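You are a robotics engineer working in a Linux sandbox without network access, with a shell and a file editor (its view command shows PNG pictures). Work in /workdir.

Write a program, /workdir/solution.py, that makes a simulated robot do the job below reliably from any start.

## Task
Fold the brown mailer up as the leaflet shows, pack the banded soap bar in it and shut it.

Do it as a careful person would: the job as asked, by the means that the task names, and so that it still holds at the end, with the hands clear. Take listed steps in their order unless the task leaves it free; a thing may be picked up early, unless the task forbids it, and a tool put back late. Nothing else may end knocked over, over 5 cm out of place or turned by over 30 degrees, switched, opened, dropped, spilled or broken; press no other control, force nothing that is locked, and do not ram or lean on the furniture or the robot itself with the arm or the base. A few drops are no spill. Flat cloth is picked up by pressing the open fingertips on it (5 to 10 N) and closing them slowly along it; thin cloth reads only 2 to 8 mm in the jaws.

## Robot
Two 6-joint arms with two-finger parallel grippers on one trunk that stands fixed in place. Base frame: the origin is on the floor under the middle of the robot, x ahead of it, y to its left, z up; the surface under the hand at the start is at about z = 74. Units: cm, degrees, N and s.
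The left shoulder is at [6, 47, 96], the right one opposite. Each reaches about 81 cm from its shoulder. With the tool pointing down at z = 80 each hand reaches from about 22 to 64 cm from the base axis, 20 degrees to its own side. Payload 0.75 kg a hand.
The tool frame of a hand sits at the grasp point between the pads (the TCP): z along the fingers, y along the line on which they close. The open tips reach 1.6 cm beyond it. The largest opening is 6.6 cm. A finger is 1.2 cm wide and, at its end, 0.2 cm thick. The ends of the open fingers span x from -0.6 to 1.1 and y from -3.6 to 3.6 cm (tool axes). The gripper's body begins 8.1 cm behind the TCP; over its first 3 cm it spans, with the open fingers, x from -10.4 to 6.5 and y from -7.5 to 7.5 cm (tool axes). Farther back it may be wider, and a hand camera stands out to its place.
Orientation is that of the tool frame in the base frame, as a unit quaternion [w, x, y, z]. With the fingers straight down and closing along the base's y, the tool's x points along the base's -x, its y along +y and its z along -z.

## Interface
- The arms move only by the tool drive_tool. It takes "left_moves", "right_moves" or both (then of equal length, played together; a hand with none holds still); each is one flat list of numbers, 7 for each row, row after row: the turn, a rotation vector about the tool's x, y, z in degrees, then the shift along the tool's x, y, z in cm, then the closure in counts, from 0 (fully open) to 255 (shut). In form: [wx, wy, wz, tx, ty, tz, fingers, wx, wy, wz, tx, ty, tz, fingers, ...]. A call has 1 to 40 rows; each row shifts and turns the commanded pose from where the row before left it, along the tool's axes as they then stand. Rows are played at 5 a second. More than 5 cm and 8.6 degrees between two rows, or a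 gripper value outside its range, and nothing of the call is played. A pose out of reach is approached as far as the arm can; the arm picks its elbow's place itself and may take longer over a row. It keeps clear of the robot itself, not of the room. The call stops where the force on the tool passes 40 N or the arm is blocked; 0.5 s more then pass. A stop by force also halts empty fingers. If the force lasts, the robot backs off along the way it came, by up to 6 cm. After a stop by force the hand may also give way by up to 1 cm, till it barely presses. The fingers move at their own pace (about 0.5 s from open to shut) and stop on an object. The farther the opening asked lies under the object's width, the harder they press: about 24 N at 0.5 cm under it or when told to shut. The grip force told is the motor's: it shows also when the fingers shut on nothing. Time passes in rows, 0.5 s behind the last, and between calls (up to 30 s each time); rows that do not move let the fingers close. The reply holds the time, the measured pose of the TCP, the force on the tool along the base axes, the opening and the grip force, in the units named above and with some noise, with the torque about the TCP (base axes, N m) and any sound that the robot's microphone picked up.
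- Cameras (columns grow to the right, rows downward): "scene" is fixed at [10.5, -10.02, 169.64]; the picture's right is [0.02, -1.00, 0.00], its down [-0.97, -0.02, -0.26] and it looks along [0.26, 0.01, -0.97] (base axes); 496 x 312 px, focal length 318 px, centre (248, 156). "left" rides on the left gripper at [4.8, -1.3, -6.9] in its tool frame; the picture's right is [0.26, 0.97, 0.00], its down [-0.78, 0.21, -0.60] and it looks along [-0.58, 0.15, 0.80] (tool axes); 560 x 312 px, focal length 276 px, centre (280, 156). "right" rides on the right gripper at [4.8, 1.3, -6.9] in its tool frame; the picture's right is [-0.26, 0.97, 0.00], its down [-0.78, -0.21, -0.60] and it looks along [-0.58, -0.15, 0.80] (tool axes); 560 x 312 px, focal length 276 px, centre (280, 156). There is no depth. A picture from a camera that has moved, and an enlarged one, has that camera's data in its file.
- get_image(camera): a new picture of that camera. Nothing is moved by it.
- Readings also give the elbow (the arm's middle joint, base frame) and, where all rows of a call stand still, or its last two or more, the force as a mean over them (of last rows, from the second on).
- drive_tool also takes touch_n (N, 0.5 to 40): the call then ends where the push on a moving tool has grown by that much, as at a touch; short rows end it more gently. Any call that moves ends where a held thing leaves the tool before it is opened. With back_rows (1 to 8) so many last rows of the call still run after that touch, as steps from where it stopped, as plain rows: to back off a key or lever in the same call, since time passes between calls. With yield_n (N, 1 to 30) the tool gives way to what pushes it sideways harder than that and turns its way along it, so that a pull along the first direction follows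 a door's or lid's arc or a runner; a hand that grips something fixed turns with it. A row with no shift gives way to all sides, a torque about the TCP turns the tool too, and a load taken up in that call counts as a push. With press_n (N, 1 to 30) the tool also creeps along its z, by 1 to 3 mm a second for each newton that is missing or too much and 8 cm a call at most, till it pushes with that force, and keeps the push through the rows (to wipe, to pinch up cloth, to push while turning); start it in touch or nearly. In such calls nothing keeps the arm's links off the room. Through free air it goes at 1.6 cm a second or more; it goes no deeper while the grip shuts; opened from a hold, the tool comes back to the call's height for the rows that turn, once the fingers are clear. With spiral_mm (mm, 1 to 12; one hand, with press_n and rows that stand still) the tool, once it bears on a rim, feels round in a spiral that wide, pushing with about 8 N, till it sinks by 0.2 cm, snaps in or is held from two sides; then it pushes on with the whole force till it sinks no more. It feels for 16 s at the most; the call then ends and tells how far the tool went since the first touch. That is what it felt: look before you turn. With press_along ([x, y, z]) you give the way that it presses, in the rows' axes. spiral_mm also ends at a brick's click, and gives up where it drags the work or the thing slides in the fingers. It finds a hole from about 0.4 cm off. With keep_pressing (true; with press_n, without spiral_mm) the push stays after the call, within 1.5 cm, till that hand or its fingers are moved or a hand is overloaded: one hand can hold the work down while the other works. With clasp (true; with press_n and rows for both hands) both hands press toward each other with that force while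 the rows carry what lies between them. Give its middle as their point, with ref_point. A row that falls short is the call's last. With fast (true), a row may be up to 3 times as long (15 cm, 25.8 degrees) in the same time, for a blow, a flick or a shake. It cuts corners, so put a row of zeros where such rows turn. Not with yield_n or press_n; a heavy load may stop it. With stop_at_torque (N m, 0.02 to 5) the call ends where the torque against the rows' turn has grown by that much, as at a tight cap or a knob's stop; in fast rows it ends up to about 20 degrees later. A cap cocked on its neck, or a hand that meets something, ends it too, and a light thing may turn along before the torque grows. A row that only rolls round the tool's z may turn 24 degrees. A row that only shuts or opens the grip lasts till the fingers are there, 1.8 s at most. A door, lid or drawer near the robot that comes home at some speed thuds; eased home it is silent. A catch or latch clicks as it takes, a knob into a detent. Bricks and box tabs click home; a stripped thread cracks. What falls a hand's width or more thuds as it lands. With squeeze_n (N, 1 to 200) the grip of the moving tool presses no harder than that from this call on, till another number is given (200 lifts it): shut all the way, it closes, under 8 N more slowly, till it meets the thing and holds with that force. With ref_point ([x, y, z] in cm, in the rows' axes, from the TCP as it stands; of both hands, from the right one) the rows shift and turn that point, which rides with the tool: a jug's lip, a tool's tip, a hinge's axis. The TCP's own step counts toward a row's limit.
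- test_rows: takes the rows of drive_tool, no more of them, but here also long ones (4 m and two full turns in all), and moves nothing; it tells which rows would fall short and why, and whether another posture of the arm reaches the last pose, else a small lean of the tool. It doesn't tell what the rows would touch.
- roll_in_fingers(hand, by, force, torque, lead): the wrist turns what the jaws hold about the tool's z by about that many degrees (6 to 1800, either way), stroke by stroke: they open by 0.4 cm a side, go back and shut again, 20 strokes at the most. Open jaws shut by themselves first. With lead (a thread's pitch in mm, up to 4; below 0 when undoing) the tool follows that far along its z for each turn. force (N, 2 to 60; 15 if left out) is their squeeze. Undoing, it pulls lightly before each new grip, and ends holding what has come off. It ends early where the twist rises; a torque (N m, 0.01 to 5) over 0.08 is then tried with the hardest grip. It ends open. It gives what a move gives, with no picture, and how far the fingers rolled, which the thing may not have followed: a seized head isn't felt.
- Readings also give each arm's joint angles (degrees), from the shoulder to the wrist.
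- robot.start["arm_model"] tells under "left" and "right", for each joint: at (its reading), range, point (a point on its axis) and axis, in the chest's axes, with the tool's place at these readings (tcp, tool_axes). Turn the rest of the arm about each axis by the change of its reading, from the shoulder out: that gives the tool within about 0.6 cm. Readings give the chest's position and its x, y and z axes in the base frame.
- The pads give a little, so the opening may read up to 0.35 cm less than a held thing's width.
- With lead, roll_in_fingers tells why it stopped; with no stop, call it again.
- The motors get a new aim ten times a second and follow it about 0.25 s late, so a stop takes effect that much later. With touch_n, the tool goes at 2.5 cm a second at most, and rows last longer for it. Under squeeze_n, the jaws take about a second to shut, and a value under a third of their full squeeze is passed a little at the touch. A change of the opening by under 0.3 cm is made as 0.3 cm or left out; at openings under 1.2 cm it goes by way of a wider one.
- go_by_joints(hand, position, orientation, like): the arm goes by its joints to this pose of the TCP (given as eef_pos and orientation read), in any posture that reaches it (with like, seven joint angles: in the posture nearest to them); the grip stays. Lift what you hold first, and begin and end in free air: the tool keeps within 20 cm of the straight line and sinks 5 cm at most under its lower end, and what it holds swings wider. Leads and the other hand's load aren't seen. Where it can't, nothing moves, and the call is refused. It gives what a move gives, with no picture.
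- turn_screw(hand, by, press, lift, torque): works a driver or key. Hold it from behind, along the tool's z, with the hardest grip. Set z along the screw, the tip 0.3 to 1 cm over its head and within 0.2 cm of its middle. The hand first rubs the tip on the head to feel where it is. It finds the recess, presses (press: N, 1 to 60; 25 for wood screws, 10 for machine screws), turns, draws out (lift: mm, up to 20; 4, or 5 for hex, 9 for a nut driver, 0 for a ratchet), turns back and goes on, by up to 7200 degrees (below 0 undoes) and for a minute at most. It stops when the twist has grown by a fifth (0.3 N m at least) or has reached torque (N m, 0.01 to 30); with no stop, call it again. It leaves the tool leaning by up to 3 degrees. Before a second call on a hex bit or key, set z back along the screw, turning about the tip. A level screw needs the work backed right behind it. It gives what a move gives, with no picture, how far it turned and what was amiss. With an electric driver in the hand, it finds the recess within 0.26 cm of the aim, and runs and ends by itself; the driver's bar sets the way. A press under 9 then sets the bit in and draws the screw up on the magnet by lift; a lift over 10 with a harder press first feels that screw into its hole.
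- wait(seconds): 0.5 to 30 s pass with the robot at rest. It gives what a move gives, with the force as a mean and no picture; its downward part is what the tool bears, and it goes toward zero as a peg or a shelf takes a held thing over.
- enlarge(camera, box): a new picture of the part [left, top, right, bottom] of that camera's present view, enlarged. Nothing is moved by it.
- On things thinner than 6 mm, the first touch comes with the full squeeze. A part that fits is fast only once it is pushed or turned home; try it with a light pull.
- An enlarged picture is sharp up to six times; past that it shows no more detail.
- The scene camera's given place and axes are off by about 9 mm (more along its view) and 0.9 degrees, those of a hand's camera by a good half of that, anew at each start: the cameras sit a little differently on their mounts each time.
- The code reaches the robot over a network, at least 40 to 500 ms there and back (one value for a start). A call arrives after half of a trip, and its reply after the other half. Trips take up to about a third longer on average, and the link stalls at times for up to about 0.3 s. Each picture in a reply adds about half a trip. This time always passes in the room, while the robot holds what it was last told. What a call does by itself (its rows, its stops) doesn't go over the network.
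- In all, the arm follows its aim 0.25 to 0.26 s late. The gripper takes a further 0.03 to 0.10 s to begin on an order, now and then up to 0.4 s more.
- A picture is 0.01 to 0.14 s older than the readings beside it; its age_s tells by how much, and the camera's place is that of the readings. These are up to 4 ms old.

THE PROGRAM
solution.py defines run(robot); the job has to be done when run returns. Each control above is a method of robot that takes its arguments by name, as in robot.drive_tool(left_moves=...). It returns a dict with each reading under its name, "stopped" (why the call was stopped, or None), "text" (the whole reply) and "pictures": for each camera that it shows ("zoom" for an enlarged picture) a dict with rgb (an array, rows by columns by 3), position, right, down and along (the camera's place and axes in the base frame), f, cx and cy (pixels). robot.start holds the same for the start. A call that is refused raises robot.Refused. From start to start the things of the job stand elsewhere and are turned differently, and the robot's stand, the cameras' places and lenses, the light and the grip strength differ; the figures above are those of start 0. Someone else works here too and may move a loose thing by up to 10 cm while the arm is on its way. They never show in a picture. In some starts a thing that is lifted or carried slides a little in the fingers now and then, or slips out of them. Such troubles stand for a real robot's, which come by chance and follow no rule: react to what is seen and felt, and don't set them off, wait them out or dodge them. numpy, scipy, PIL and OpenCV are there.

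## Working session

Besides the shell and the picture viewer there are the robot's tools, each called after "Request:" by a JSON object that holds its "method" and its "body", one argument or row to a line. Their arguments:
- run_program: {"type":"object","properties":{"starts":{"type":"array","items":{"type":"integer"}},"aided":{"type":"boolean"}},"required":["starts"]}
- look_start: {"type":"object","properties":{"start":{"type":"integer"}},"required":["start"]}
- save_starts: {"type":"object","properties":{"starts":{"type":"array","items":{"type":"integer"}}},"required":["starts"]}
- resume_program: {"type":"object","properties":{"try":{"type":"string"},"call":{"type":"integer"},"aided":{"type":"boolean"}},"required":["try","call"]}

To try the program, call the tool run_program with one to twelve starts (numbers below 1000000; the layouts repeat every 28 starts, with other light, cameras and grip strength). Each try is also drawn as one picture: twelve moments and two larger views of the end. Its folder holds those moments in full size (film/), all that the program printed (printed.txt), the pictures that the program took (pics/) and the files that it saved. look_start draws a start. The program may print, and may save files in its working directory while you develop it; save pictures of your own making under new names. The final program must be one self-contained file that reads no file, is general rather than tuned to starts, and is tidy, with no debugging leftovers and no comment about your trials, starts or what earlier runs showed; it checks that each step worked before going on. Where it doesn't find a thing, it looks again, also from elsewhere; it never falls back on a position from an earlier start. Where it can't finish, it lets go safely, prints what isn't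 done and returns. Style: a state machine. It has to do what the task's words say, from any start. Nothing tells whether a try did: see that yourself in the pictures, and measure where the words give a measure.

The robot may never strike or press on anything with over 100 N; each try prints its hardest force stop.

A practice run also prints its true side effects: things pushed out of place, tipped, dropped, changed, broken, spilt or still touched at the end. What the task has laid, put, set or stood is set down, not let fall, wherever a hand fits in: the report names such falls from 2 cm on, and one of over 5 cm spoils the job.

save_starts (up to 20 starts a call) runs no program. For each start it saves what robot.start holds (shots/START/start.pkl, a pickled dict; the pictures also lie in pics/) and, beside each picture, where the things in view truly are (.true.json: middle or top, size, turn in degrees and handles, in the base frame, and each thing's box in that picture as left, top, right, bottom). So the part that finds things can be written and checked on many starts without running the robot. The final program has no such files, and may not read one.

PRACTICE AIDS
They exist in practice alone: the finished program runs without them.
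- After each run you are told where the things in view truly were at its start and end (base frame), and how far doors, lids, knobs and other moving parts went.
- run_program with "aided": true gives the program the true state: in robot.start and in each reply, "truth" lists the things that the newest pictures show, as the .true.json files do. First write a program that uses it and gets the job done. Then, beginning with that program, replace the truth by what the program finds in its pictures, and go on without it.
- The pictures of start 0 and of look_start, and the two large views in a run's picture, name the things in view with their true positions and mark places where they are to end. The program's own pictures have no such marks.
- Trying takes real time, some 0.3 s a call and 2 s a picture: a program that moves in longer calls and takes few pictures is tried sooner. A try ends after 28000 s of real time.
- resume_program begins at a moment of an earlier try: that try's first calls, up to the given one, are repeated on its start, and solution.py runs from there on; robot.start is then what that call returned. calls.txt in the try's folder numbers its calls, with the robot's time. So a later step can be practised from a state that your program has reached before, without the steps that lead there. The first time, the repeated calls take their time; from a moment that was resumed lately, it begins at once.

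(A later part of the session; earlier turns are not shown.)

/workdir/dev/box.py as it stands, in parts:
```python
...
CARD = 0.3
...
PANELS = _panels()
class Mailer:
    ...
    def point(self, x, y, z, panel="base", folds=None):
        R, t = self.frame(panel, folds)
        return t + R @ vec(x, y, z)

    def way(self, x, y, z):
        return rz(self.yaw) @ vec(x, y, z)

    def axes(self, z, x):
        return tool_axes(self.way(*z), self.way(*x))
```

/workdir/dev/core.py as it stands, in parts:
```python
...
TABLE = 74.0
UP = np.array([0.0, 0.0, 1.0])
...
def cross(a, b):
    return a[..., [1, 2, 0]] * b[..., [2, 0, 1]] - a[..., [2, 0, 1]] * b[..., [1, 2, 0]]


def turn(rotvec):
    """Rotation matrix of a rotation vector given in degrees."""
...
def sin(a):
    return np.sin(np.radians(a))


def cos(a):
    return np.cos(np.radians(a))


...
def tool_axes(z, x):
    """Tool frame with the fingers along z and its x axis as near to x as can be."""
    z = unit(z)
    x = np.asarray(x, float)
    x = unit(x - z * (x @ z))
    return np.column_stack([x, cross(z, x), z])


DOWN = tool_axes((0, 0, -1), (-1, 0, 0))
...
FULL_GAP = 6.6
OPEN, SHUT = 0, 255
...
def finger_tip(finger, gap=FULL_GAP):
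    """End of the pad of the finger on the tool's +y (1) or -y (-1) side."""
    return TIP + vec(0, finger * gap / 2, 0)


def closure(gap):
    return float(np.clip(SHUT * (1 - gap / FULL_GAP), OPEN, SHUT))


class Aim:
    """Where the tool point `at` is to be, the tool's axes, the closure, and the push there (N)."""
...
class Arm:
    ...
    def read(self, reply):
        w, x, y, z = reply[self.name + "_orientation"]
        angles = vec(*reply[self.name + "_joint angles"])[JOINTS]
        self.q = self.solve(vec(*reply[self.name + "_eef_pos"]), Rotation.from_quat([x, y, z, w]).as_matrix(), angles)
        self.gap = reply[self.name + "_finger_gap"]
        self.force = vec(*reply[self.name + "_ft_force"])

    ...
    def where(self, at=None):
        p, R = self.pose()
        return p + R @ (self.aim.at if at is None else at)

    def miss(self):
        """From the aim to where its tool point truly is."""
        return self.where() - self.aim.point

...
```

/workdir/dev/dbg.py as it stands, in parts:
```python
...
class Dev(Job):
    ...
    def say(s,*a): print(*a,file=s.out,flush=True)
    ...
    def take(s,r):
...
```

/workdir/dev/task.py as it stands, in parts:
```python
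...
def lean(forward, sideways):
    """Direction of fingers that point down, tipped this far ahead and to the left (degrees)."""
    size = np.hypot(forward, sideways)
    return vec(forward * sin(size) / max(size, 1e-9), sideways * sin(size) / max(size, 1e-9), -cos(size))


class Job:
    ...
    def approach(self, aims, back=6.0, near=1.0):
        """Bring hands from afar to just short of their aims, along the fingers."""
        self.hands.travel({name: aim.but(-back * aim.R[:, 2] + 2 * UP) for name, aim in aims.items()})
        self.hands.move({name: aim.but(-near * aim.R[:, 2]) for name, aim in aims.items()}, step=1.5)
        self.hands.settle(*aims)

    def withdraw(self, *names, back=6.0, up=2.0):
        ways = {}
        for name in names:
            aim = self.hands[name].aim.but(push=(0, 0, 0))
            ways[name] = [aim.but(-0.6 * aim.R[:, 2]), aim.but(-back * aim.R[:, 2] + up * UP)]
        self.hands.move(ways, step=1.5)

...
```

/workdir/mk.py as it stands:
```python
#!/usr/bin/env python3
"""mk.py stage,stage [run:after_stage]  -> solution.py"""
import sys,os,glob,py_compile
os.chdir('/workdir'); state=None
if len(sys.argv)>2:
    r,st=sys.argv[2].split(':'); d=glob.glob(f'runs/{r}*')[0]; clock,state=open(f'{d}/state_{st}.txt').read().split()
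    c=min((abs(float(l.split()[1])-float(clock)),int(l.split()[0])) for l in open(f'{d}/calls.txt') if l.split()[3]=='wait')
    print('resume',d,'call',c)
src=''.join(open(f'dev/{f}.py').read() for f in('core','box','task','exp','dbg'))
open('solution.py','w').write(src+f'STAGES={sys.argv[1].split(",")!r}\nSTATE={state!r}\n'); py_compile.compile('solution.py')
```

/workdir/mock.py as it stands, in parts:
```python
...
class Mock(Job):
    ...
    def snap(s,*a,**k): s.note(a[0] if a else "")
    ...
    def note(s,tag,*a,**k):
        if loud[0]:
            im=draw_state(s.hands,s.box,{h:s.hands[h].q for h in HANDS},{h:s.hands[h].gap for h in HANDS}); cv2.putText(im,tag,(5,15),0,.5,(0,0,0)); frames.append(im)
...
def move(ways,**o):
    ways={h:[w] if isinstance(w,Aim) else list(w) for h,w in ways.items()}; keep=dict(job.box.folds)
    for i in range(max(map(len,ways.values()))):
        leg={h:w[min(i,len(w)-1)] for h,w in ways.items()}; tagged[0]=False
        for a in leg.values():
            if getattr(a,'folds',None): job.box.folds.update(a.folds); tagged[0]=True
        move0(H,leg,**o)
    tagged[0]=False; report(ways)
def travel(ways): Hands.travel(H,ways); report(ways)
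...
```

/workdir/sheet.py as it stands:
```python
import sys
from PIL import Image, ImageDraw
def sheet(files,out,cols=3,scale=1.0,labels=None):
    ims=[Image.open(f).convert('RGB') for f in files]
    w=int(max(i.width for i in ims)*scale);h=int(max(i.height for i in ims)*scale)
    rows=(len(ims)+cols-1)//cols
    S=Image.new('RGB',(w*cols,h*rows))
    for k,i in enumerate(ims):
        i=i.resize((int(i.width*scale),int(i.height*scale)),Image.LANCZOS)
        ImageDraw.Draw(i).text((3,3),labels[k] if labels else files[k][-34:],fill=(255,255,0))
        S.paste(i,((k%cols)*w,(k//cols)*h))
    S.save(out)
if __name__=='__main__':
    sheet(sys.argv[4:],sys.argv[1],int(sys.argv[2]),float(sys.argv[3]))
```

Request:
{"method": "resume_program", "body": {
  "try": "runs/019_start5",
  "call": 16,
  "aided": true
}}

```text
start 5: the program ran to its end; ended at 94 s after 43 calls; force stops 0; side effects: order box is still touched; picture: runs/026_start5/film.png
truly, at the start (base frame, cm): brown mailer middle [32.4, -4.2, 74.1], turned -85.0 degrees; banded soap bar middle [46.8, -27.5, 75.5], turned 14.0 degrees; brown mailer inside top [32.8, -4.1, 74.3], turned -85.0 degrees; brown mailer left outer wall middle [31.4, 7.4, 74.1], turned to -0.0 degrees (shut 90.0, open 0.0); brown mailer left wall top middle [31.1, 10.5, 74.1], turned to -0.0 degrees (shut 90.0, open 0.0); brown mailer left back ear middle [39.2, 7.2, 74.1], turned to 0.0 degrees (shut 90.0, open 0.0); brown mailer left inner wall middle [30.8, 13.5, 74.1], turned to -0.0 degrees (shut 90.0, open 0.0); brown mailer left front ear middle [23.7, 5.9, 74.1], turned to -0.0 degrees (shut 90.0, open 0.0); guest soap middle [44.8, -37.0, 76.7], turned -93.0 degrees; brown mailer back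 wall middle [40.3, -3.5, 74.1], turned to -0.0 degrees (shut 90.0, open 0.0); guest soap middle [38.8, -37.0, 76.7], turned -88.0 degrees; brown mailer left lid wing middle [47.2, 6.8, 74.1], turned to 0.0 degrees (shut 90.0, open 0.0); brown mailer front wall middle [24.5, -4.8, 74.1], turned to 0.0 degrees (shut 90.0, open 0.0); guest soap middle [32.8, -37.0, 76.7], turned -92.0 degrees; brown mailer lid middle [48.0, -2.8, 74.1], turned to -0.0 degrees (shut 90.0, open 0.0); brown mailer right inner wall middle [33.9, -21.8, 74.1], turned to -0.0 degrees (shut 90.0, open 0.0)
truly, at the end (base frame, cm): brown mailer middle [35.0, -0.7, 74.1], turned -93.0 degrees; banded soap bar middle [46.8, -27.5, 75.5], turned 14.0 degrees; brown mailer inside top [35.4, -0.7, 74.3], turned -93.0 degrees; brown mailer right outer wall middle [34.4, -12.3, 74.2], turned to 0.1 degrees (shut 90.0, open 0.0); brown mailer back wall middle [42.9, -1.1, 74.2], turned to 0.1 degrees (shut 90.0, open 0.0); brown mailer right back ear middle [42.2, -11.8, 74.2], turned to 0.1 degrees (shut 90.0, open 0.0); brown mailer front wall middle [27.2, -0.2, 74.2], turned to 0.3 degrees (shut 90.0, open 0.0); brown mailer right wall top middle [34.2, -15.3, 74.2], turned to -0.0 degrees (shut 90.0, open 0.0); brown mailer right front ear middle [26.7, -11.0, 74.2], turned to 0.0 degrees (shut 90.0, open 0.0); brown mailer left back ear middle [43.4, 9.6, 74.2], turned to 0.0 degrees (shut 90.0, open 0.0); brown mailer right inner wall middle [34.0, -18.3, 74.2], turned to -0.0 degrees (shut 90.0, open 0.0); brown mailer left outer wall middle [35.7, 10.9, 74.2], turned to 0.0 degrees (shut 90.0, open 0.0); brown mailer left wall top middle [35.9, 14.0, 74.2], turned to 0.0 degrees (shut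 90.0, open 0.0); brown mailer left lid wing middle [51.3, 8.1, 74.2], turned to 0.0 degrees (shut 90.0, open 0.0); brown mailer left inner wall middle [36.1, 17.0, 74.2], turned to -0.0 degrees (shut 90.0, open 0.0); brown mailer right lid wing middle [50.2, -11.3, 74.2], turned to 0.0 degrees (shut 90.0, open 0.0)
truly, parts that move: brown mailer left outer wall turns from 90 (shut) to 0 (open) degrees: -0 at the start, -0 to -0 on the way, 0 at the end; brown mailer left wall top turns from 90 (shut) to 0 (open) degrees: -0 at the start, -0 to -0 on the way, 0 at the end; brown mailer left back ear turns from 90 (shut) to 0 (open) degrees: 0 at the start, 0 to 0 on the way, 0 at the end; brown mailer left inner wall turns from 90 (shut) to 0 (open) degrees: -0 at the start, -0 to -0 on the way, -0 at the end; brown mailer left front ear turns from 90 (shut) to 0 (open) degrees: -0 at the start, -0 to -0 on the way, 0 at the end; brown mailer back wall turns from 90 (shut) to 0 (open) degrees: -0 at the start, -0 to 0.8 on the way, 0.1 at the end; brown mailer left lid wing turns from 90 (shut) to 0 (open) degrees: 0 at the start, 0 to 0 on the way, 0 at the end; brown mailer front wall turns from 90 (shut) to 0 (open) degrees: 0 at the start, 0 to 0.3 on the way, 0.3 at the end
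```

```bash
cd /workdir && d=$(ls -d runs/* | tail -1); cat $d/out.txt; python3 sheet.py /tmp/s.png 4 0.62 $d/v_*touch.png $d/v_*pry*.png
```

```text
[3] held M [34.1 -0.1] 3.0 (0, 74.1) 
   touch l miss [1.94 0.64 0.  ] F [-5. -8.  4.] gap 6.61
[4] touch M [35.3 -0.6] -5.0 (0, 74.1) 
   pry15 l miss [ 3.9   1.66 -0.22] F [ 2. -4. -4.] gap 6.58
[5] pry15 M [35.8 -0.8] -8.0 (0, 74.1) 
   pry30 l miss [ 3.28  1.65 -0.33] F [-2.  4. -4.] gap 6.58
[6] pry30 M [35.8 -0.8] -8.0 (0, 74.1) 
   pry45 l miss [ 2.56  1.51 -0.51] F [-2.  3. -3.] gap 6.58
[7] pry45 M [35.8 -0.8] -8.0 (0, 74.1) 
[8] free M [35.8 -0.8] -8.0 (0, 74.1) 
   touch l miss [-0.63  0.15  0.11] F [19. -9.  3.] gap 6.61
[9] touch M [35.4 -0.8] -6.0 (0, 74.1) 
   pry15 l miss [-1.19  0.26 -1.13] F [ 21. -11.  -5.] gap 6.61
[10] pry15 M [35.1 -0.7] -3.0 (0, 74.1) 
   pry30 l miss [-3.39 -1.36 -1.74] F [ 3. -5. -4.] gap 6.58
[11] pry30 M [35.  -0.7] -3.0 (0, 74.1) 
   pry45 l miss [-2.97 -0.63 -1.86] F [  9. -12.  -5.] gap 6.58
[12] pry45 M [35.  -0.7] -3.0 (0, 74.1) 
[13] free M [35.  -0.7] -3.0 (0, 74.1) 
```

View /tmp/s.png

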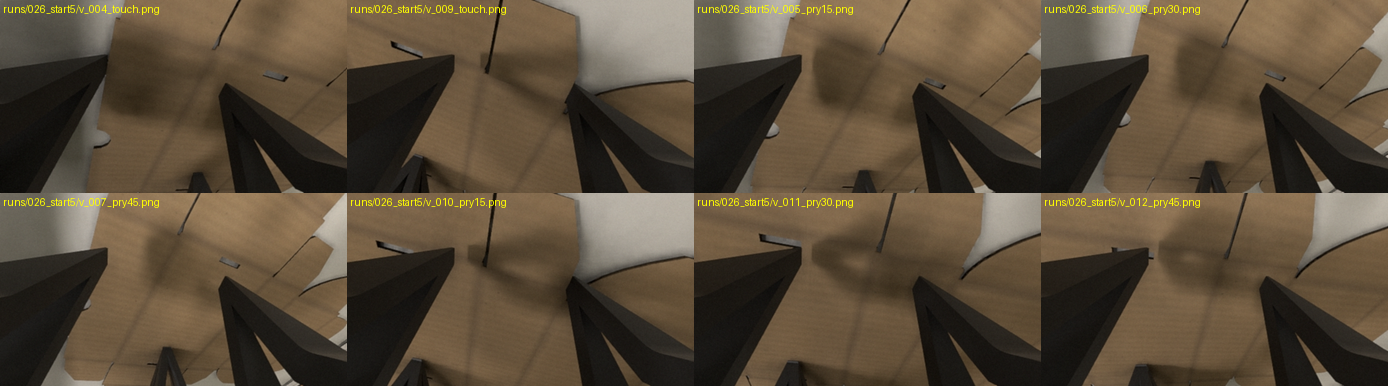

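```bash
cd /workdir && cat > dev/exp.py <<'EOF'
def pinch2(s,name,panel,spot,length,camera,angles,press=30.0,squeeze=9.0,behind=0.7,under=0.9):
    box,H=s.box,s.hands
    out=box.way(*PANELS[panel][2],0); upright,axis=box.axes((0,0,-1),camera),cross(out,UP)
    anchor=-np.sign(upright[:,1]@out); heel=box.point(*spot,CARD)-behind*out
    def aim(fold,grip,force,slack=0.0):
        u,v=behind+length*cos(fold),length*sin(fold)-CARD
        r=Aim(heel,turn(axis*np.degrees(np.arctan2(v,u)))@upright,grip,finger_tip(anchor,np.hypot(u,v)+slack),(0,0,-force)); r.folds={panel:fold}; return r
    wide=min(length+behind+0.4,FULL_GAP); tight=closure(length+behind-under); sl=wide+0.2-length-behind
    s.approach({name:aim(0,closure(wide),0,sl)})
    H.move({name:[aim(0,None,0,sl),aim(0,None,10,sl),aim(0,None,press*0.8,sl)]},step=0.5,free=False); s.note('down',name)
    H.move({name:aim(0,tight,press*0.8)},free=False,dwell=5,squeeze_n=squeeze); s.note('pinched',name)
    a0=0
    for a in angles:
        H.move({name:[aim(v,None,press) for v in np.linspace(a0,a,4)[1:]]},step=0.5,free=False); a0=a; s.note(f'tip{a}',name)
    H.move({name:aim(a0,closure(wide),6,sl)},free=False,dwell=2,squeeze_n=200)
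    box.folds[panel]=0.45*a0; s.withdraw(name,back=4.0,up=4.0)
Job.pinch2=pinch2
def s_pinch(s):
    s.pinch2('left','front',(-5.15,4.5),5.45,(0,1,0),(12,25,45)); s.snap('free')
    s.pinch2('left','back',(5.14,9.9),5.25,(0,1,0),(12,25,45),behind=0.9); s.snap('free')
Job.s_pinch=s_pinch
EOF
./mock.py drag,pinch pinch; ./mk.py pinch 019:drag
```

```text
pinch
  pinch2:144<s_pinch:149 l  l.finger-1/front=0.2
  pinch2:144<s_pinch:149 l  l.finger-1/front=0.2
  pinch2:144<s_pinch:149 l  l.finger-1/front=0.2
  pinch2:144<s_pinch:150 l  l.finger+1/left back ear=0.0
  pinch2:144<s_pinch:150 l  l.finger+1/left back ear=0.0
  pinch2:144<s_pinch:150 l  l.finger+1/left back ear=0.0
  pinch2:145<s_pinch:150 l  l.finger+1/left wing=0.0
rows 143
resume runs/019_start5 call (0.0, 16)
```

Request:
{"method": "resume_program", "body": {
  "try": "runs/019_start5",
  "call": 16,
  "aided": true
}}

```text
start 5: the program crashed; ended at 51 s after 14 calls; force stops 1, the hardest at 40 N; side effects: order box is still touched; picture: runs/027_start5/film.png
truly, at the start (base frame, cm): brown mailer middle [32.4, -4.2, 74.1], turned -85.0 degrees; banded soap bar middle [46.8, -27.5, 75.5], turned 14.0 degrees; brown mailer inside top [32.8, -4.1, 74.3], turned -85.0 degrees; brown mailer left outer wall middle [31.4, 7.4, 74.1], turned to -0.0 degrees (shut 90.0, open 0.0); brown mailer left wall top middle [31.1, 10.5, 74.1], turned to -0.0 degrees (shut 90.0, open 0.0); brown mailer left back ear middle [39.2, 7.2, 74.1], turned to 0.0 degrees (shut 90.0, open 0.0); brown mailer left inner wall middle [30.8, 13.5, 74.1], turned to -0.0 degrees (shut 90.0, open 0.0); brown mailer left front ear middle [23.7, 5.9, 74.1], turned to -0.0 degrees (shut 90.0, open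 0.0); guest soap middle [44.8, -37.0, 76.7], turned -93.0 degrees; brown mailer back wall middle [40.3, -3.5, 74.1], turned to -0.0 degrees (shut 90.0, open 0.0); guest soap middle [38.8, -37.0, 76.7], turned -88.0 degrees; brown mailer left lid wing middle [47.2, 6.8, 74.1], turned to 0.0 degrees (shut 90.0, open 0.0); brown mailer front wall middle [24.5, -4.8, 74.1], turned to 0.0 degrees (shut 90.0, open 0.0); guest soap middle [32.8, -37.0, 76.7], turned -92.0 degrees; brown mailer lid middle [48.0, -2.8, 74.1], turned to -0.0 degrees (shut 90.0, open 0.0); brown mailer right inner wall middle [33.9, -21.8, 74.1], turned to -0.0 degrees (shut 90.0, open 0.0)
truly, at the end (base frame, cm): brown mailer middle [34.0, -0.3, 74.1], turned -87.0 degrees; banded soap bar middle [46.8, -27.5, 75.5], turned 14.0 degrees; brown mailer inside top [34.4, -0.3, 74.3], turned -87.0 degrees; brown mailer front wall middle [26.2, -0.7, 74.2], turned to 0.0 degrees (shut 90.0, open 0.0); brown mailer left front ear middle [25.7, 10.0, 74.2], turned to 0.0 degrees (shut 90.0, open 0.0); brown mailer left outer wall middle [33.4, 11.3, 74.2], turned to 0.0 degrees (shut 90.0, open 0.0); brown mailer left wall top middle [33.2, 14.4, 74.2], turned to 0.0 degrees (shut 90.0, open 0.0); brown mailer back wall middle [41.9, 0.1, 74.2], turned to -0.0 degrees (shut 90.0, open 0.0); brown mailer left inner wall middle [33.1, 17.4, 74.2], turned to -0.0 degrees (shut 90.0, open 0.0); brown mailer right front ear middle [26.9, -11.4, 74.2], turned to 0.0 degrees (shut 90.0, open 0.0); brown mailer right outer wall middle [34.7, -11.9, 74.2], turned to 0.0 degrees (shut 90.0, open 0.0); brown mailer right wall top middle [34.8, -15.0, 74.2], turned to -0.0 degrees (shut 90.0, open 0.0);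 brown mailer right back ear middle [42.4, -10.6, 74.2], turned to 0.0 degrees (shut 90.0, open 0.0); guest soap middle [32.8, -37.0, 76.7], turned -92.0 degrees; guest soap middle [26.8, -37.0, 76.7], turned -87.0 degrees; brown mailer right inner wall middle [35.0, -18.0, 74.2], turned to -0.0 degrees (shut 90.0, open 0.0)
truly, parts that move: brown mailer left outer wall turns from 90 (shut) to 0 (open) degrees: -0 at the start, -0 to -0 on the way, 0 at the end; brown mailer left wall top turns from 90 (shut) to 0 (open) degrees: -0 at the start, -0 to -0 on the way, 0 at the end; brown mailer left back ear turns from 90 (shut) to 0 (open) degrees: 0 at the start, 0 to 0 on the way, 0 at the end; brown mailer left inner wall turns from 90 (shut) to 0 (open) degrees: -0 at the start, -0 to -0 on the way, -0 at the end; brown mailer left front ear turns from 90 (shut) to 0 (open) degrees: -0 at the start, -0 to -0 on the way, 0 at the end; brown mailer back wall turns from 90 (shut) to 0 (open) degrees: -0 at the start, -0 to -0 on the way, -0 at the end; brown mailer left lid wing turns from 90 (shut) to 0 (open) degrees: 0 at the start, 0 to 0 on the way, 0 at the end; brown mailer front wall turns from 90 (shut) to 0 (open) degrees: 0 at the start, 0 to 0.3 on the way, 0 at the end
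Traceback (most recent call last):
  File "solution.py", line 610, in run
    getattr(job,'s_'+name)(); job.save(name)
    ~~~~~~~~~~~~~~~~~~~~~~^^
  File "solution.py", line 549, in s_pinch
    s.pinch2('left','front',(-5.15,4.5),5.45,(0,1,0),(12,25,45)); s.snap('free')
    ~~~~~~~~^^^^^^^^^^^^^^^^^^^^^^^^^^^^^^^^^^^^^^^^^^^^^^^^^^^^
  File "solution.py", line 544, in pinch2
    H.move({name:[aim(v,None,press) for v in np.linspace(a0,a,4)[1:]]},step=0.5,free=False); a0=a; s.note(f'tip{a}',name)
    ~~~~~~^^^^^^^^^^^^^^^^^^^^^^^^^^^^^^^^^^^^^^^^^^^^^^^^^^^^^^^^^^^^^^^^^^^^^^^^^^^^^^^^^
  File "solution.py", line 306, in move
    self._follow(*self._trace(ways, step), free, dwell, **options)
    ~~~~~~~~~~~~^^^^^^^^^^^^^^^^^^^^^^^^^^^^^^^^^^^^^^^^^^^^^^^^^^
  File "solution.py", line 294, in _follow
    self._play(commands, **options)
    ~~~~~~~~~~^^^^^^^^^^^^^^^^^^^^^
  File "solution.py", line 274, in _play
    raise Trouble(f"a move was stopped: {self.reply['stopped']}")
<run_path>.Trouble: a move was stopped: stopped in row 9 (left hand): the force on the tool passed its limit at 40 N (the readings are from after the stop); the commanded pose is now the measured one
```

```bash
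cd /workdir && d=$(ls -d runs/* | tail -1); cat $d/out.txt; python3 sheet.py /tmp/s.png 4 0.62 $d/v_*pinched.png $d/v_*tip*.png
```

```text
   down l miss [ 0.09 -0.01 -0.01] F [ 1.  3. 18.] gap 6.61
[3] down M [34.  -0.2] 3.0 (0, 74.1) 
   pinched l miss [-0.01 -0.03 -0.02] F [-2.  8. 18.] gap 6.08
[4] pinched M [34.  -0.2] 3.0 (0, 74.1) 
   tip12 l miss [ 0.38  0.02 -0.06] F [-2.  7. 20.] gap 5.21
[5] tip12 M [34.  -0.3] 3.0 (0, 74.1) 
   tip25 l miss [ 0.36 -0.02 -0.1 ] F [-2.  0. 22.] gap 5.07
[6] tip25 M [34.  -0.3] 3.0 (0, 74.1) 
```

View /tmp/s.png

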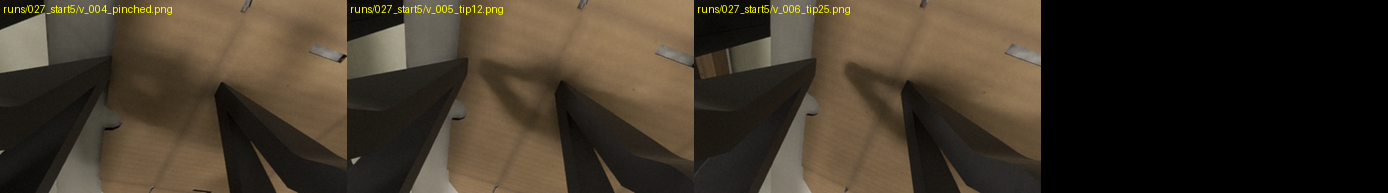

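```bash
cd /workdir && cat > dev/exp.py <<'EOF'
def pinch2(s,name,panel,spot,length,camera,angles,first=8.0,press=20.0,squeeze=9.0,behind=0.7,under=0.9,low=0.0,step=0.5):
    box,H=s.box,s.hands
    out=box.way(*PANELS[panel][2],0); upright,axis=box.axes((0,0,-1),camera),cross(out,UP)
    anchor=-np.sign(upright[:,1]@out); heel=box.point(*spot,CARD)-behind*out
    def aim(fold,grip,force,slack=0.0):
        u,v=behind+length*cos(fold),length*sin(fold)-CARD
        r=Aim(heel,turn(axis*(np.degrees(np.arctan2(v,u))-low*(fold==0)))@upright,grip,finger_tip(anchor,np.hypot(u,v)+slack),(0,0,-force)); r.folds={panel:fold}; return r
    def tell(tag):
        a=H[name]; r=H.reply; s.take(s.robot.get_image(camera=name)) if tag!='sq' else 0
        s.say('  ',tag,'fold',box.folds[panel],'gap',a.gap,r[name+'_gripper_force'],'F',np.round(a.force),'miss',a.miss(),'padz %.2f'%(a.where(finger_tip(-anchor,a.gap))[2]-TABLE))
    wide=min(length+behind+0.4,FULL_GAP); tight=closure(length+behind-under); sl=wide+0.2-length-behind
    s.approach({name:aim(0,closure(wide),0,sl)},back=2.0)
    H.move({name:[aim(0,None,0,sl),aim(0,None,first,sl)]},step=0.5,free=False)
    H.move({name:aim(0,tight,first)},free=False,dwell=5,squeeze_n=squeeze); tell('sq')
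    H.move({name:aim(0,tight,press)},free=False,dwell=1); tell('sq')
    a0=0
    for a in angles:
        H.move({name:[aim(v,None,press) for v in np.linspace(a0,a,3)[1:]]},step=step,free=False); a0=a; tell(f'tip{a}')
    H.move({name:aim(a0,closure(wide),6,sl)},free=False,dwell=2,squeeze_n=200)
    s.withdraw(name,back=2.0,up=1.0)
Job.pinch2=pinch2
def s_pinch(s):
    for k in (dict(squeeze=6,press=14),dict(squeeze=6,press=22,low=2),dict(squeeze=10,press=22,low=2),dict(squeeze=4,press=16,low=2),dict(squeeze=15,press=24,low=2,under=0.7),dict(squeeze=10,press=22,low=4,behind=0.3)):
        s.say(k); s.pinch2('left','front',(-5.15,4.5),5.45,(0,1,0),(5,10),**k); s.snap('free')
Job.s_pinch=s_pinch
EOF
./mk.py pinch 019:drag
```

```text
resume runs/019_start5 call (0.0, 16)
```

Request:
{"method": "resume_program", "body": {
  "try": "runs/019_start5",
  "call": 16,
  "aided": true
}}

```text
start 5: the program ran to its end; ended at 149 s after 87 calls; force stops 0; side effects: none; picture: runs/028_start5/film.png
truly, at the start (base frame, cm): brown mailer middle [32.4, -4.2, 74.1], turned -85.0 degrees; banded soap bar middle [46.8, -27.5, 75.5], turned 14.0 degrees; brown mailer inside top [32.8, -4.1, 74.3], turned -85.0 degrees; brown mailer left outer wall middle [31.4, 7.4, 74.1], turned to -0.0 degrees (shut 90.0, open 0.0); brown mailer left wall top middle [31.1, 10.5, 74.1], turned to -0.0 degrees (shut 90.0, open 0.0); brown mailer left back ear middle [39.2, 7.2, 74.1], turned to 0.0 degrees (shut 90.0, open 0.0); brown mailer left inner wall middle [30.8, 13.5, 74.1], turned to -0.0 degrees (shut 90.0, open 0.0); brown mailer left front ear middle [23.7, 5.9, 74.1], turned to -0.0 degrees (shut 90.0, open 0.0); guest soap middle [44.8, -37.0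, 76.7], turned -93.0 degrees; brown mailer back wall middle [40.3, -3.5, 74.1], turned to -0.0 degrees (shut 90.0, open 0.0); guest soap middle [38.8, -37.0, 76.7], turned -88.0 degrees; brown mailer left lid wing middle [47.2, 6.8, 74.1], turned to 0.0 degrees (shut 90.0, open 0.0); brown mailer front wall middle [24.5, -4.8, 74.1], turned to 0.0 degrees (shut 90.0, open 0.0); guest soap middle [32.8, -37.0, 76.7], turned -92.0 degrees; brown mailer lid middle [48.0, -2.8, 74.1], turned to -0.0 degrees (shut 90.0, open 0.0); brown mailer right inner wall middle [33.9, -21.8, 74.1], turned to -0.0 degrees (shut 90.0, open 0.0)
truly, at the end (base frame, cm): brown mailer middle [37.0, -1.3, 74.2], turned -90.0 degrees; banded soap bar middle [46.8, -27.5, 75.5], turned 14.0 degrees; brown mailer inside top [37.4, -1.3, 74.3], turned -90.0 degrees; brown mailer front wall middle [29.2, -1.3, 74.2], turned to 0.0 degrees (shut 90.0, open 0.0); brown mailer left front ear middle [29.4, 9.5, 74.2], turned to 0.1 degrees (shut 90.0, open 0.0); brown mailer left outer wall middle [37.1, 10.3, 74.2], turned to 0.0 degrees (shut 90.0, open 0.0); brown mailer left wall top middle [37.2, 13.4, 74.2], turned to -0.0 degrees (shut 90.0, open 0.0); brown mailer right front ear middle [29.2, -12.0, 74.2], turned to 0.2 degrees (shut 90.0, open 0.0); brown mailer left inner wall middle [37.2, 16.4, 74.2], turned to -0.0 degrees (shut 90.0, open 0.0); brown mailer back wall middle [45.0, -1.4, 74.2], turned to -0.0 degrees (shut 90.0, open 0.0); brown mailer left back ear middle [44.9, 9.4, 74.2], turned to 0.0 degrees (shut 90.0, open 0.0); brown mailer right outer wall middle [37.0, -12.9, 74.2], turned to 0.1 degrees (shut 90.0, open 0.0); guest soap middle [32.8, -37.0, 76.7],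 turned -92.0 degrees; guest soap middle [26.8, -37.0, 76.7], turned -87.0 degrees; brown mailer right inner wall middle [36.9, -19.0, 74.2], turned to -0.0 degrees (shut 90.0, open 0.0); brown mailer right wall top middle [36.9, -16.0, 74.2], turned to 0.0 degrees (shut 90.0, open 0.0)
truly, parts that move: brown mailer left outer wall turns from 90 (shut) to 0 (open) degrees: -0 at the start, -0 to -0 on the way, 0 at the end; brown mailer left wall top turns from 90 (shut) to 0 (open) degrees: -0 at the start, -0 to -0 on the way, -0 at the end; brown mailer left back ear turns from 90 (shut) to 0 (open) degrees: 0 at the start, 0 to 0 on the way, 0 at the end; brown mailer left inner wall turns from 90 (shut) to 0 (open) degrees: -0 at the start, -0 to -0 on the way, -0 at the end; brown mailer left front ear turns from 90 (shut) to 0 (open) degrees: -0 at the start, -0 to 0.1 on the way, 0.1 at the end; brown mailer back wall turns from 90 (shut) to 0 (open) degrees: -0 at the start, -0 to -0 on the way, -0 at the end; brown mailer left lid wing turns from 90 (shut) to 0 (open) degrees: 0 at the start, 0 to 0 on the way, 0 at the end; brown mailer front wall turns from 90 (shut) to 0 (open) degrees: 0 at the start, 0 to 5 on the way, 0 at the end
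```

```bash
cd /workdir && d=$(ls -d runs/* | tail -1); cat $d/out.txt
```

```text
{'squeeze': 6, 'press': 14}
   sq fold 0.0 gap 5.8 7.7 F [-1.  4.  6.] miss [-0.13 -0.08 -0.02] padz 0.07
   sq fold 0.0 gap 5.74 6.4 F [-1.  2.  8.] miss [-0.16 -0.07 -0.01] padz 0.09
   tip5 fold 5.0 gap 5.74 6.1 F [-2.  5.  7.] miss [-0.18 -0.1  -0.03] padz 0.54
   tip10 fold 0.8 gap 5.21 0.1 F [ 2. -3. 10.] miss [-0.08 -0.05 -0.07] padz 0.89
[3] free M [34.3 -0.3] 4.0 (0, 74.2) 
{'squeeze': 6, 'press': 22, 'low': 2}
   sq fold 0.8 gap 5.35 0.9 F [-2.  2. 12.] miss [-0.86 -0.06  0.  ] padz -0.04
   sq fold 0.8 gap 5.29 0.0 F [-4. 11. 19.] miss [-0.84 -0.03 -0.03] padz 0.02
   tip5 fold 0.0 gap 5.24 0.0 F [-5.  9. 16.] miss [-0.81 -0.06 -0.07] padz 0.59
   tip10 fold 0.0 gap 5.21 0.0 F [-6.  9. 15.] miss [-0.83 -0.1  -0.07] padz 0.96
[4] free M [34.9 -0.5] 2.0 (0, 74.2) 
{'squeeze': 10, 'press': 22, 'low': 2}
   sq fold 0.0 gap 5.29 1.6 F [-0. -2. 13.] miss [-0.95 -0.09 -0.  ] padz -0.04
   sq fold 0.0 gap 5.24 0.0 F [-1. -0. 19.] miss [-0.94 -0.04 -0.01] padz 0.03
   tip5 fold 0.0 gap 5.18 0.1 F [-1. -1. 18.] miss [-0.94 -0.05 -0.07] padz 0.56
   tip10 fold 0.0 gap 5.15 0.1 F [-1.  0. 17.] miss [-0.9  -0.07 -0.07] padz 0.97
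[5] free M [35.5 -0.7] 2.0 (0, 74.2) 
{'squeeze': 4, 'press': 16, 'low': 2}
   sq fold 0.0 gap 5.43 0.6 F [-2.  4.  9.] miss [-0.87 -0.17  0.  ] padz -0.05
   sq fold 0.0 gap 5.35 0.1 F [ 0. -4. 15.] miss [-0.82 -0.15 -0.02] padz -0.02
   tip5 fold 0.0 gap 5.32 0.1 F [-2.  2. 10.] miss [-0.85 -0.15 -0.02] padz 0.58
   tip10 fold 0.0 gap 5.35 0.1 F [-6. 10.  7.] miss [-0.89 -0.18 -0.06] padz 0.96
[6] free M [35.9 -0.9] 1.0 (0, 74.2) 
{'squeeze': 15, 'press': 24, 'low': 2, 'under': 0.7}
   sq fold 0.0 gap 5.57 0.8 F [ 1. -8.  8.] miss [-0.7  -0.25  0.02] padz -0.04
   sq fold 0.0 gap 5.54 0.3 F [ 2. -6. 17.] miss [-0.69 -0.17 -0.01] padz 0.05
   tip5 fold 0.0 gap 5.52 0.0 F [-4.  8. 15.] miss [-0.69 -0.18 -0.02] padz 0.65
   tip10 fold 0.0 gap 5.46 0.2 F [-3.  4. 17.] miss [-0.69 -0.2  -0.06] padz 1.01
[7] free M [36.3 -0.9] 0.0 (0, 74.2) 
{'squeeze': 10, 'press': 22, 'low': 4, 'behind': 0.3}
   sq fold 0.0 gap 4.93 2.2 F [-2. -3. 13.] miss [-1.06 -0.2   0.18] padz -0.02
   sq fold 0.0 gap 4.87 0.2 F [-1.  4. 20.] miss [-1.08 -0.02  0.05] padz -0.04
   tip5 fold 0.0 gap 4.79 0.1 F [-4.  5. 17.] miss [-1.07 -0.03 -0.03] padz 0.62
   tip10 fold 0.0 gap 4.76 0.0 F [-2.  1. 17.] miss [-1.01 -0.09 -0.07] padz 0.95
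[8] free M [37.  -1.3] 0.0 (0, 74.2) 
```

```bash
cd /workdir && python3 - <<'EOF'
s=open('dev/exp.py').read()
s=s.replace("H.move({name:aim(a0,closure(wide),6,sl)},free=False,dwell=2,squeeze_n=200)","H.move({name:[aim(a0,None,3),aim(a0,closure(wide),0,sl)]},free=False,dwell=2,squeeze_n=200)")
i=s.index('def s_pinch')
s=s[:i]+'''def s_pinch(s):
    for k in (dict(squeeze=6,press=22),dict(squeeze=4,press=22),dict(squeeze=3,press=18),dict(squeeze=6,press=22,low=-1),dict(squeeze=6,press=22,low=1,first=12),dict(squeeze=9,press=25)):
        s.say(k); s.pinch2('left','front',(-5.15,4.5),5.45,(0,1,0),(10,),**k); s.snap('free')
    s.pinch2('left','front',(-5.15,4.5),5.45,(0,1,0),(10,25,40),squeeze=5,press=22); s.snap('free')
Job.s_pinch=s_pinch
'''
s=s.replace("    H.move({name:[aim(a0,None,3),aim(a0,closure(wide),0,sl)]},free=False,dwell=2,squeeze_n=200)","    try: H.move({name:[aim(a0,closure(wide),press,sl),aim(a0,closure(wide),0,sl)]},free=False,dwell=2,squeeze_n=200)\n    except Slipped: s.say('slipped')")
open('dev/exp.py','w').write(s)
EOF
./mk.py pinch 019:drag
```

```text
resume runs/019_start5 call (0.0, 16)
```

Request:
{"method": "resume_program", "body": {
  "try": "runs/019_start5",
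  "call": 16,
  "aided": true
}}

```text
start 5: the program ran to its end; ended at 174 s after 98 calls; force stops 0; side effects: none; picture: runs/029_start5/film.png
truly, at the start (base frame, cm): brown mailer middle [32.4, -4.2, 74.1], turned -85.0 degrees; banded soap bar middle [46.8, -27.5, 75.5], turned 14.0 degrees; brown mailer inside top [32.8, -4.1, 74.3], turned -85.0 degrees; brown mailer left outer wall middle [31.4, 7.4, 74.1], turned to -0.0 degrees (shut 90.0, open 0.0); brown mailer left wall top middle [31.1, 10.5, 74.1], turned to -0.0 degrees (shut 90.0, open 0.0); brown mailer left back ear middle [39.2, 7.2, 74.1], turned to 0.0 degrees (shut 90.0, open 0.0); brown mailer left inner wall middle [30.8, 13.5, 74.1], turned to -0.0 degrees (shut 90.0, open 0.0); brown mailer left front ear middle [23.7, 5.9, 74.1], turned to -0.0 degrees (shut 90.0, open 0.0); guest soap middle [44.8, -37.0, 76.7], turned -93.0 degrees; brown mailer back wall middle [40.3, -3.5, 74.1], turned to -0.0 degrees (shut 90.0, open 0.0); guest soap middle [38.8, -37.0, 76.7], turned -88.0 degrees; brown mailer left lid wing middle [47.2, 6.8, 74.1], turned to 0.0 degrees (shut 90.0, open 0.0); brown mailer front wall middle [24.5, -4.8, 74.1], turned to 0.0 degrees (shut 90.0, open 0.0); guest soap middle [32.8, -37.0, 76.7], turned -92.0 degrees; brown mailer lid middle [48.0, -2.8, 74.1], turned to -0.0 degrees (shut 90.0, open 0.0); brown mailer right inner wall middle [33.9, -21.8, 74.1], turned to -0.0 degrees (shut 90.0, open 0.0)
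truly, at the end (base frame, cm): brown mailer middle [35.4, -0.6, 74.2], turned -86.0 degrees; banded soap bar middle [46.8, -27.5, 75.5], turned 14.0 degrees; brown mailer inside top [35.8, -0.5, 74.3], turned -86.0 degrees; brown mailer front wall middle [27.6, -1.1, 74.2], turned to 0.5 degrees (shut 90.0, open 0.0); brown mailer left front ear middle [26.9, 9.6, 74.2], turned to 0.1 degrees (shut 90.0, open 0.0); brown mailer left outer wall middle [34.6, 11.0, 74.2], turned to 0.4 degrees (shut 90.0, open 0.0); brown mailer left wall top middle [34.4, 14.1, 74.2], turned to -0.0 degrees (shut 90.0, open 0.0); brown mailer back wall middle [43.3, 0.0, 74.2], turned to 0.0 degrees (shut 90.0, open 0.0); brown mailer left inner wall middle [34.2, 17.1, 74.2], turned to -0.0 degrees (shut 90.0, open 0.0); brown mailer right front ear middle [28.5, -11.8, 74.2], turned to 0.0 degrees (shut 90.0, open 0.0); brown mailer left back ear middle [42.4, 10.7, 74.2], turned to 0.1 degrees (shut 90.0, open 0.0); brown mailer right outer wall middle [36.3, -12.1, 74.2], turned to 0.1 degrees (shut 90.0, open 0.0); guest soap middle [32.8, -37.0, 76.7], turned -92.0 degrees; brown mailer right wall top middle [36.5, -15.2, 74.2], turned to 0.0 degrees (shut 90.0, open 0.0); brown mailer right back ear middle [43.9, -10.7, 74.2], turned to 0.0 degrees (shut 90.0, open 0.0); guest soap middle [26.8, -37.0, 76.7], turned -87.0 degrees
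truly, parts that move: brown mailer left outer wall turns from 90 (shut) to 0 (open) degrees: -0 at the start, -0 to 0.4 on the way, 0.4 at the end; brown mailer left wall top turns from 90 (shut) to 0 (open) degrees: -0 at the start, -0 to -0 on the way, -0 at the end; brown mailer left back ear turns from 90 (shut) to 0 (open) degrees: 0 at the start, 0 to 0.1 on the way, 0.1 at the end; brown mailer left inner wall turns from 90 (shut) to 0 (open) degrees: -0 at the start, -0 to -0 on the way, -0 at the end; brown mailer left front ear turns from 90 (shut) to 0 (open) degrees: -0 at the start, -0 to 0.1 on the way, 0.1 at the end; brown mailer back wall turns from 90 (shut) to 0 (open) degrees: -0 at the start, -0 to -0 on the way, 0 at the end; brown mailer left lid wing turns from 90 (shut) to 0 (open) degrees: 0 at the start, 0 to 0 on the way, 0 at the end; brown mailer front wall turns from 90 (shut) to 0 (open) degrees: 0 at the start, 0 to 1.1 on the way, 0.5 at the end
```

```bash
cd /workdir && d=$(ls -d runs/* | tail -1); cat $d/out.txt
```

```text
{'squeeze': 6, 'press': 22}
   sq fold 0.0 gap 5.96 7.0 F [-1.  3.  7.] miss [-0.17 -0.08 -0.03] padz 0.04
   sq fold 0.0 gap 5.96 6.7 F [ 1.  1. 18.] miss [-0.16 -0.07 -0.01] padz 0.15
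   tip10 fold 0.0 gap 5.38 0.0 F [ 3. -4. 15.] miss [ 0.06 -0.06 -0.05] padz 0.93
[3] free M [34.  -0.3] 3.0 (0, 74.2) 
{'squeeze': 4, 'press': 22}
   sq fold 0.1 gap 5.35 1.3 F [ 3. -4.  4.] miss [-0.26 -0.15 -0.04] padz 0.05
   sq fold 0.1 gap 5.38 2.0 F [ 7. -6. 11.] miss [-0.26 -0.12 -0.06] padz 0.16
   tip10 fold 0.0 gap 5.32 0.0 F [-3.  6. 12.] miss [-0.25 -0.14 -0.09] padz 0.92
[4] free M [34.5 -0.3] 4.0 (0, 74.2) 
{'squeeze': 3, 'press': 18}
   sq fold 0.0 gap 5.91 0.8 F [-4. 10.  5.] miss [-0.29  0.03 -0.02] padz 0.08
   sq fold 0.0 gap 5.32 4.1 F [ 5. -9. 12.] miss [-0.33 -0.06 -0.03] padz 0.12
   tip10 fold 0.0 gap 5.18 0.0 F [-0.  1. 10.] miss [-0.29 -0.09 -0.1 ] padz 0.90
[5] free M [34.9 -0.3] 4.0 (0, 74.2) 
{'squeeze': 6, 'press': 22, 'low': -1}
   sq fold 0.1 gap 5.63 4.2 F [ 0. -1.  4.] miss [-0.31  0.03 -0.03] padz 0.17
   sq fold 0.1 gap 5.32 1.3 F [ 2.  0. 14.] miss [-0.18  0.04 -0.01] padz 0.29
   tip10 fold 0.0 gap 5.26 0.0 F [-4.  8. 12.] miss [-0.2   0.02 -0.05] padz 0.96
[6] free M [35.  -0.4] 4.0 (0, 74.1) 
{'squeeze': 6, 'press': 22, 'low': 1, 'first': 12}
   sq fold 0.0 gap 5.96 6.9 F [ 5. -7.  8.] miss [-0.26  0.09 -0.  ] padz 0.03
   sq fold 0.0 gap 5.96 7.1 F [ 5. -7. 15.] miss [-0.25  0.1   0.  ] padz 0.08
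   tip10 fold 0.0 gap 5.35 0.1 F [ 5. -7. 14.] miss [-0.04  0.12 -0.05] padz 0.94
[7] free M [35.  -0.5] 4.0 (0, 74.2) 
{'squeeze': 9, 'press': 25}
   sq fold 0.1 gap 5.29 1.7 F [ 2. -3.  2.] miss [-0.51 -0.01 -0.03] padz 0.10
   sq fold 0.1 gap 5.32 2.8 F [ 2.  1. 14.] miss [-0.49  0.03 -0.01] padz 0.21
   tip10 fold 0.0 gap 5.21 0.0 F [ 1.  0. 15.] miss [-0.46  0.01 -0.07] padz 0.96
[8] free M [35.2 -0.4] 4.0 (0, 74.2) 
   sq fold 0.0 gap 5.66 3.7 F [ 2. -2.  4.] miss [-0.31  0.   -0.02] padz 0.08
   sq fold 0.0 gap 5.68 4.1 F [-0.  6. 13.] miss [-0.3   0.02 -0.01] padz 0.21
   tip10 fold 0.5 gap 5.21 0.0 F [ 5. -8. 15.] miss [-0.11  0.02 -0.05] padz 0.96
   tip25 fold 0.5 gap 5.12 0.1 F [-2.  0. 15.] miss [-0.17 -0.01 -0.11] padz 2.01
   tip40 fold 0.5 gap 5.04 0.1 F [-10.   8.  18.] miss [-0.18 -0.03 -0.13] padz 2.94
[9] free M [35.4 -0.6] 4.0 (0, 74.2) 
```

```bash
cd /workdir && python3 sheet.py /tmp/s.png 4 0.72 $(for i in 0 1 2 3 4 5 6 7 8 9 10 11; do echo shots/$i/pics/000_scene.png; done); ls runs/004_start0/pics | head -40
```

```text
000_left.json
000_left.png
000_right.json
000_right.png
000_scene.json
000_scene.png
006_scene.json
006_scene.png
026_zoom.json
026_zoom.png
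027_zoom.json
027_zoom.png
028_zoom.json
028_zoom.png
029_zoom.json
029_zoom.png
030_zoom.json
030_zoom.png
031_zoom.json
031_zoom.png
```

View /tmp/s.png

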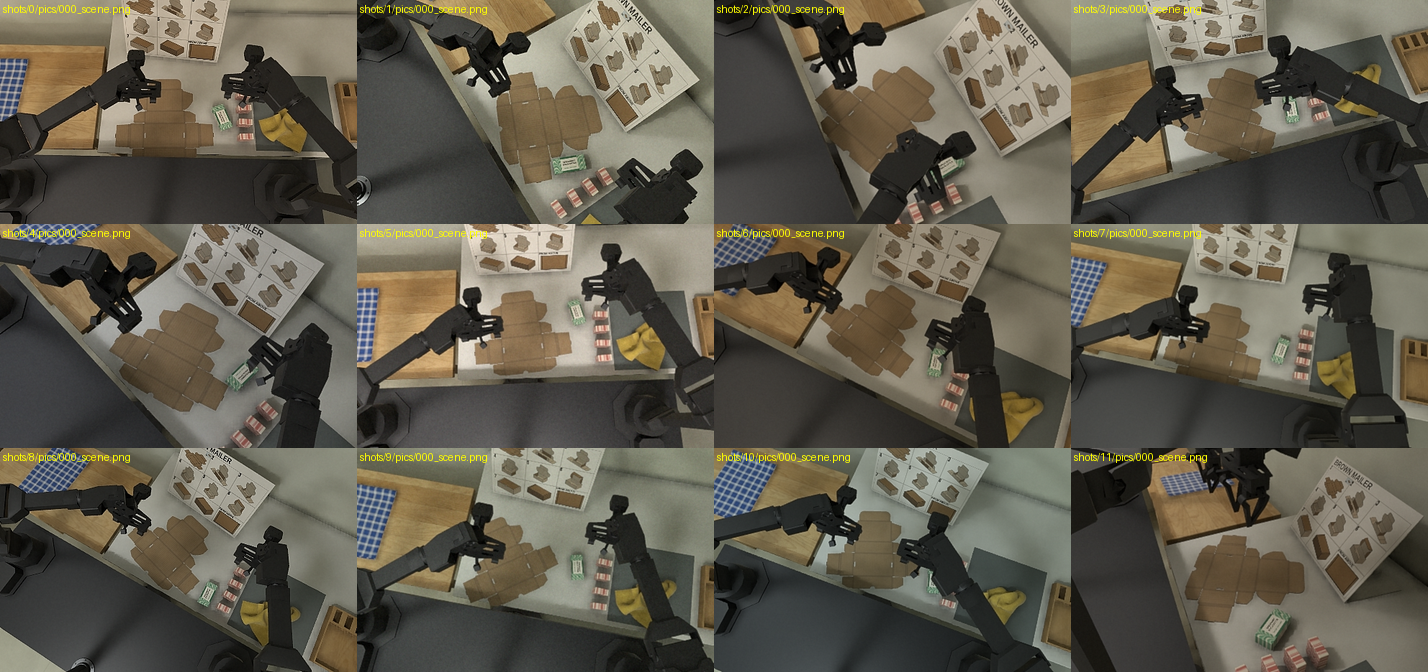

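```bash
cd /workdir && cat > dev/exp.py <<'EOF'
def s_side(s):
    H=s.hands
    H.travel({'left':Aim((30,33,84),tool_axes(lean(0,-25),(0,1,0)),OPEN)}); s.snap('a',cam='left',take=False)
    H.travel({'left':Aim((30,30,80),tool_axes(lean(10,0),(-1,0,0)),OPEN)}); s.snap('b',cam='left',take=False)
    H.travel({'left':Aim((35,31,78),DOWN,SHUT)})
    for z in np.arange(76,62,-1.0):
        H.move({'left':Aim((35,31,z),DOWN,SHUT)},free=False); s.say(z,H['left'].where(),H['left'].force)
        if H['left'].miss()[2]>0.5: break
    s.snap('c',cam='left',take=False); s.withdraw('left')
Job.s_side=s_side
EOF
./mk.py side 019:drag
```

```text
resume runs/019_start5 call (0.0, 16)
```

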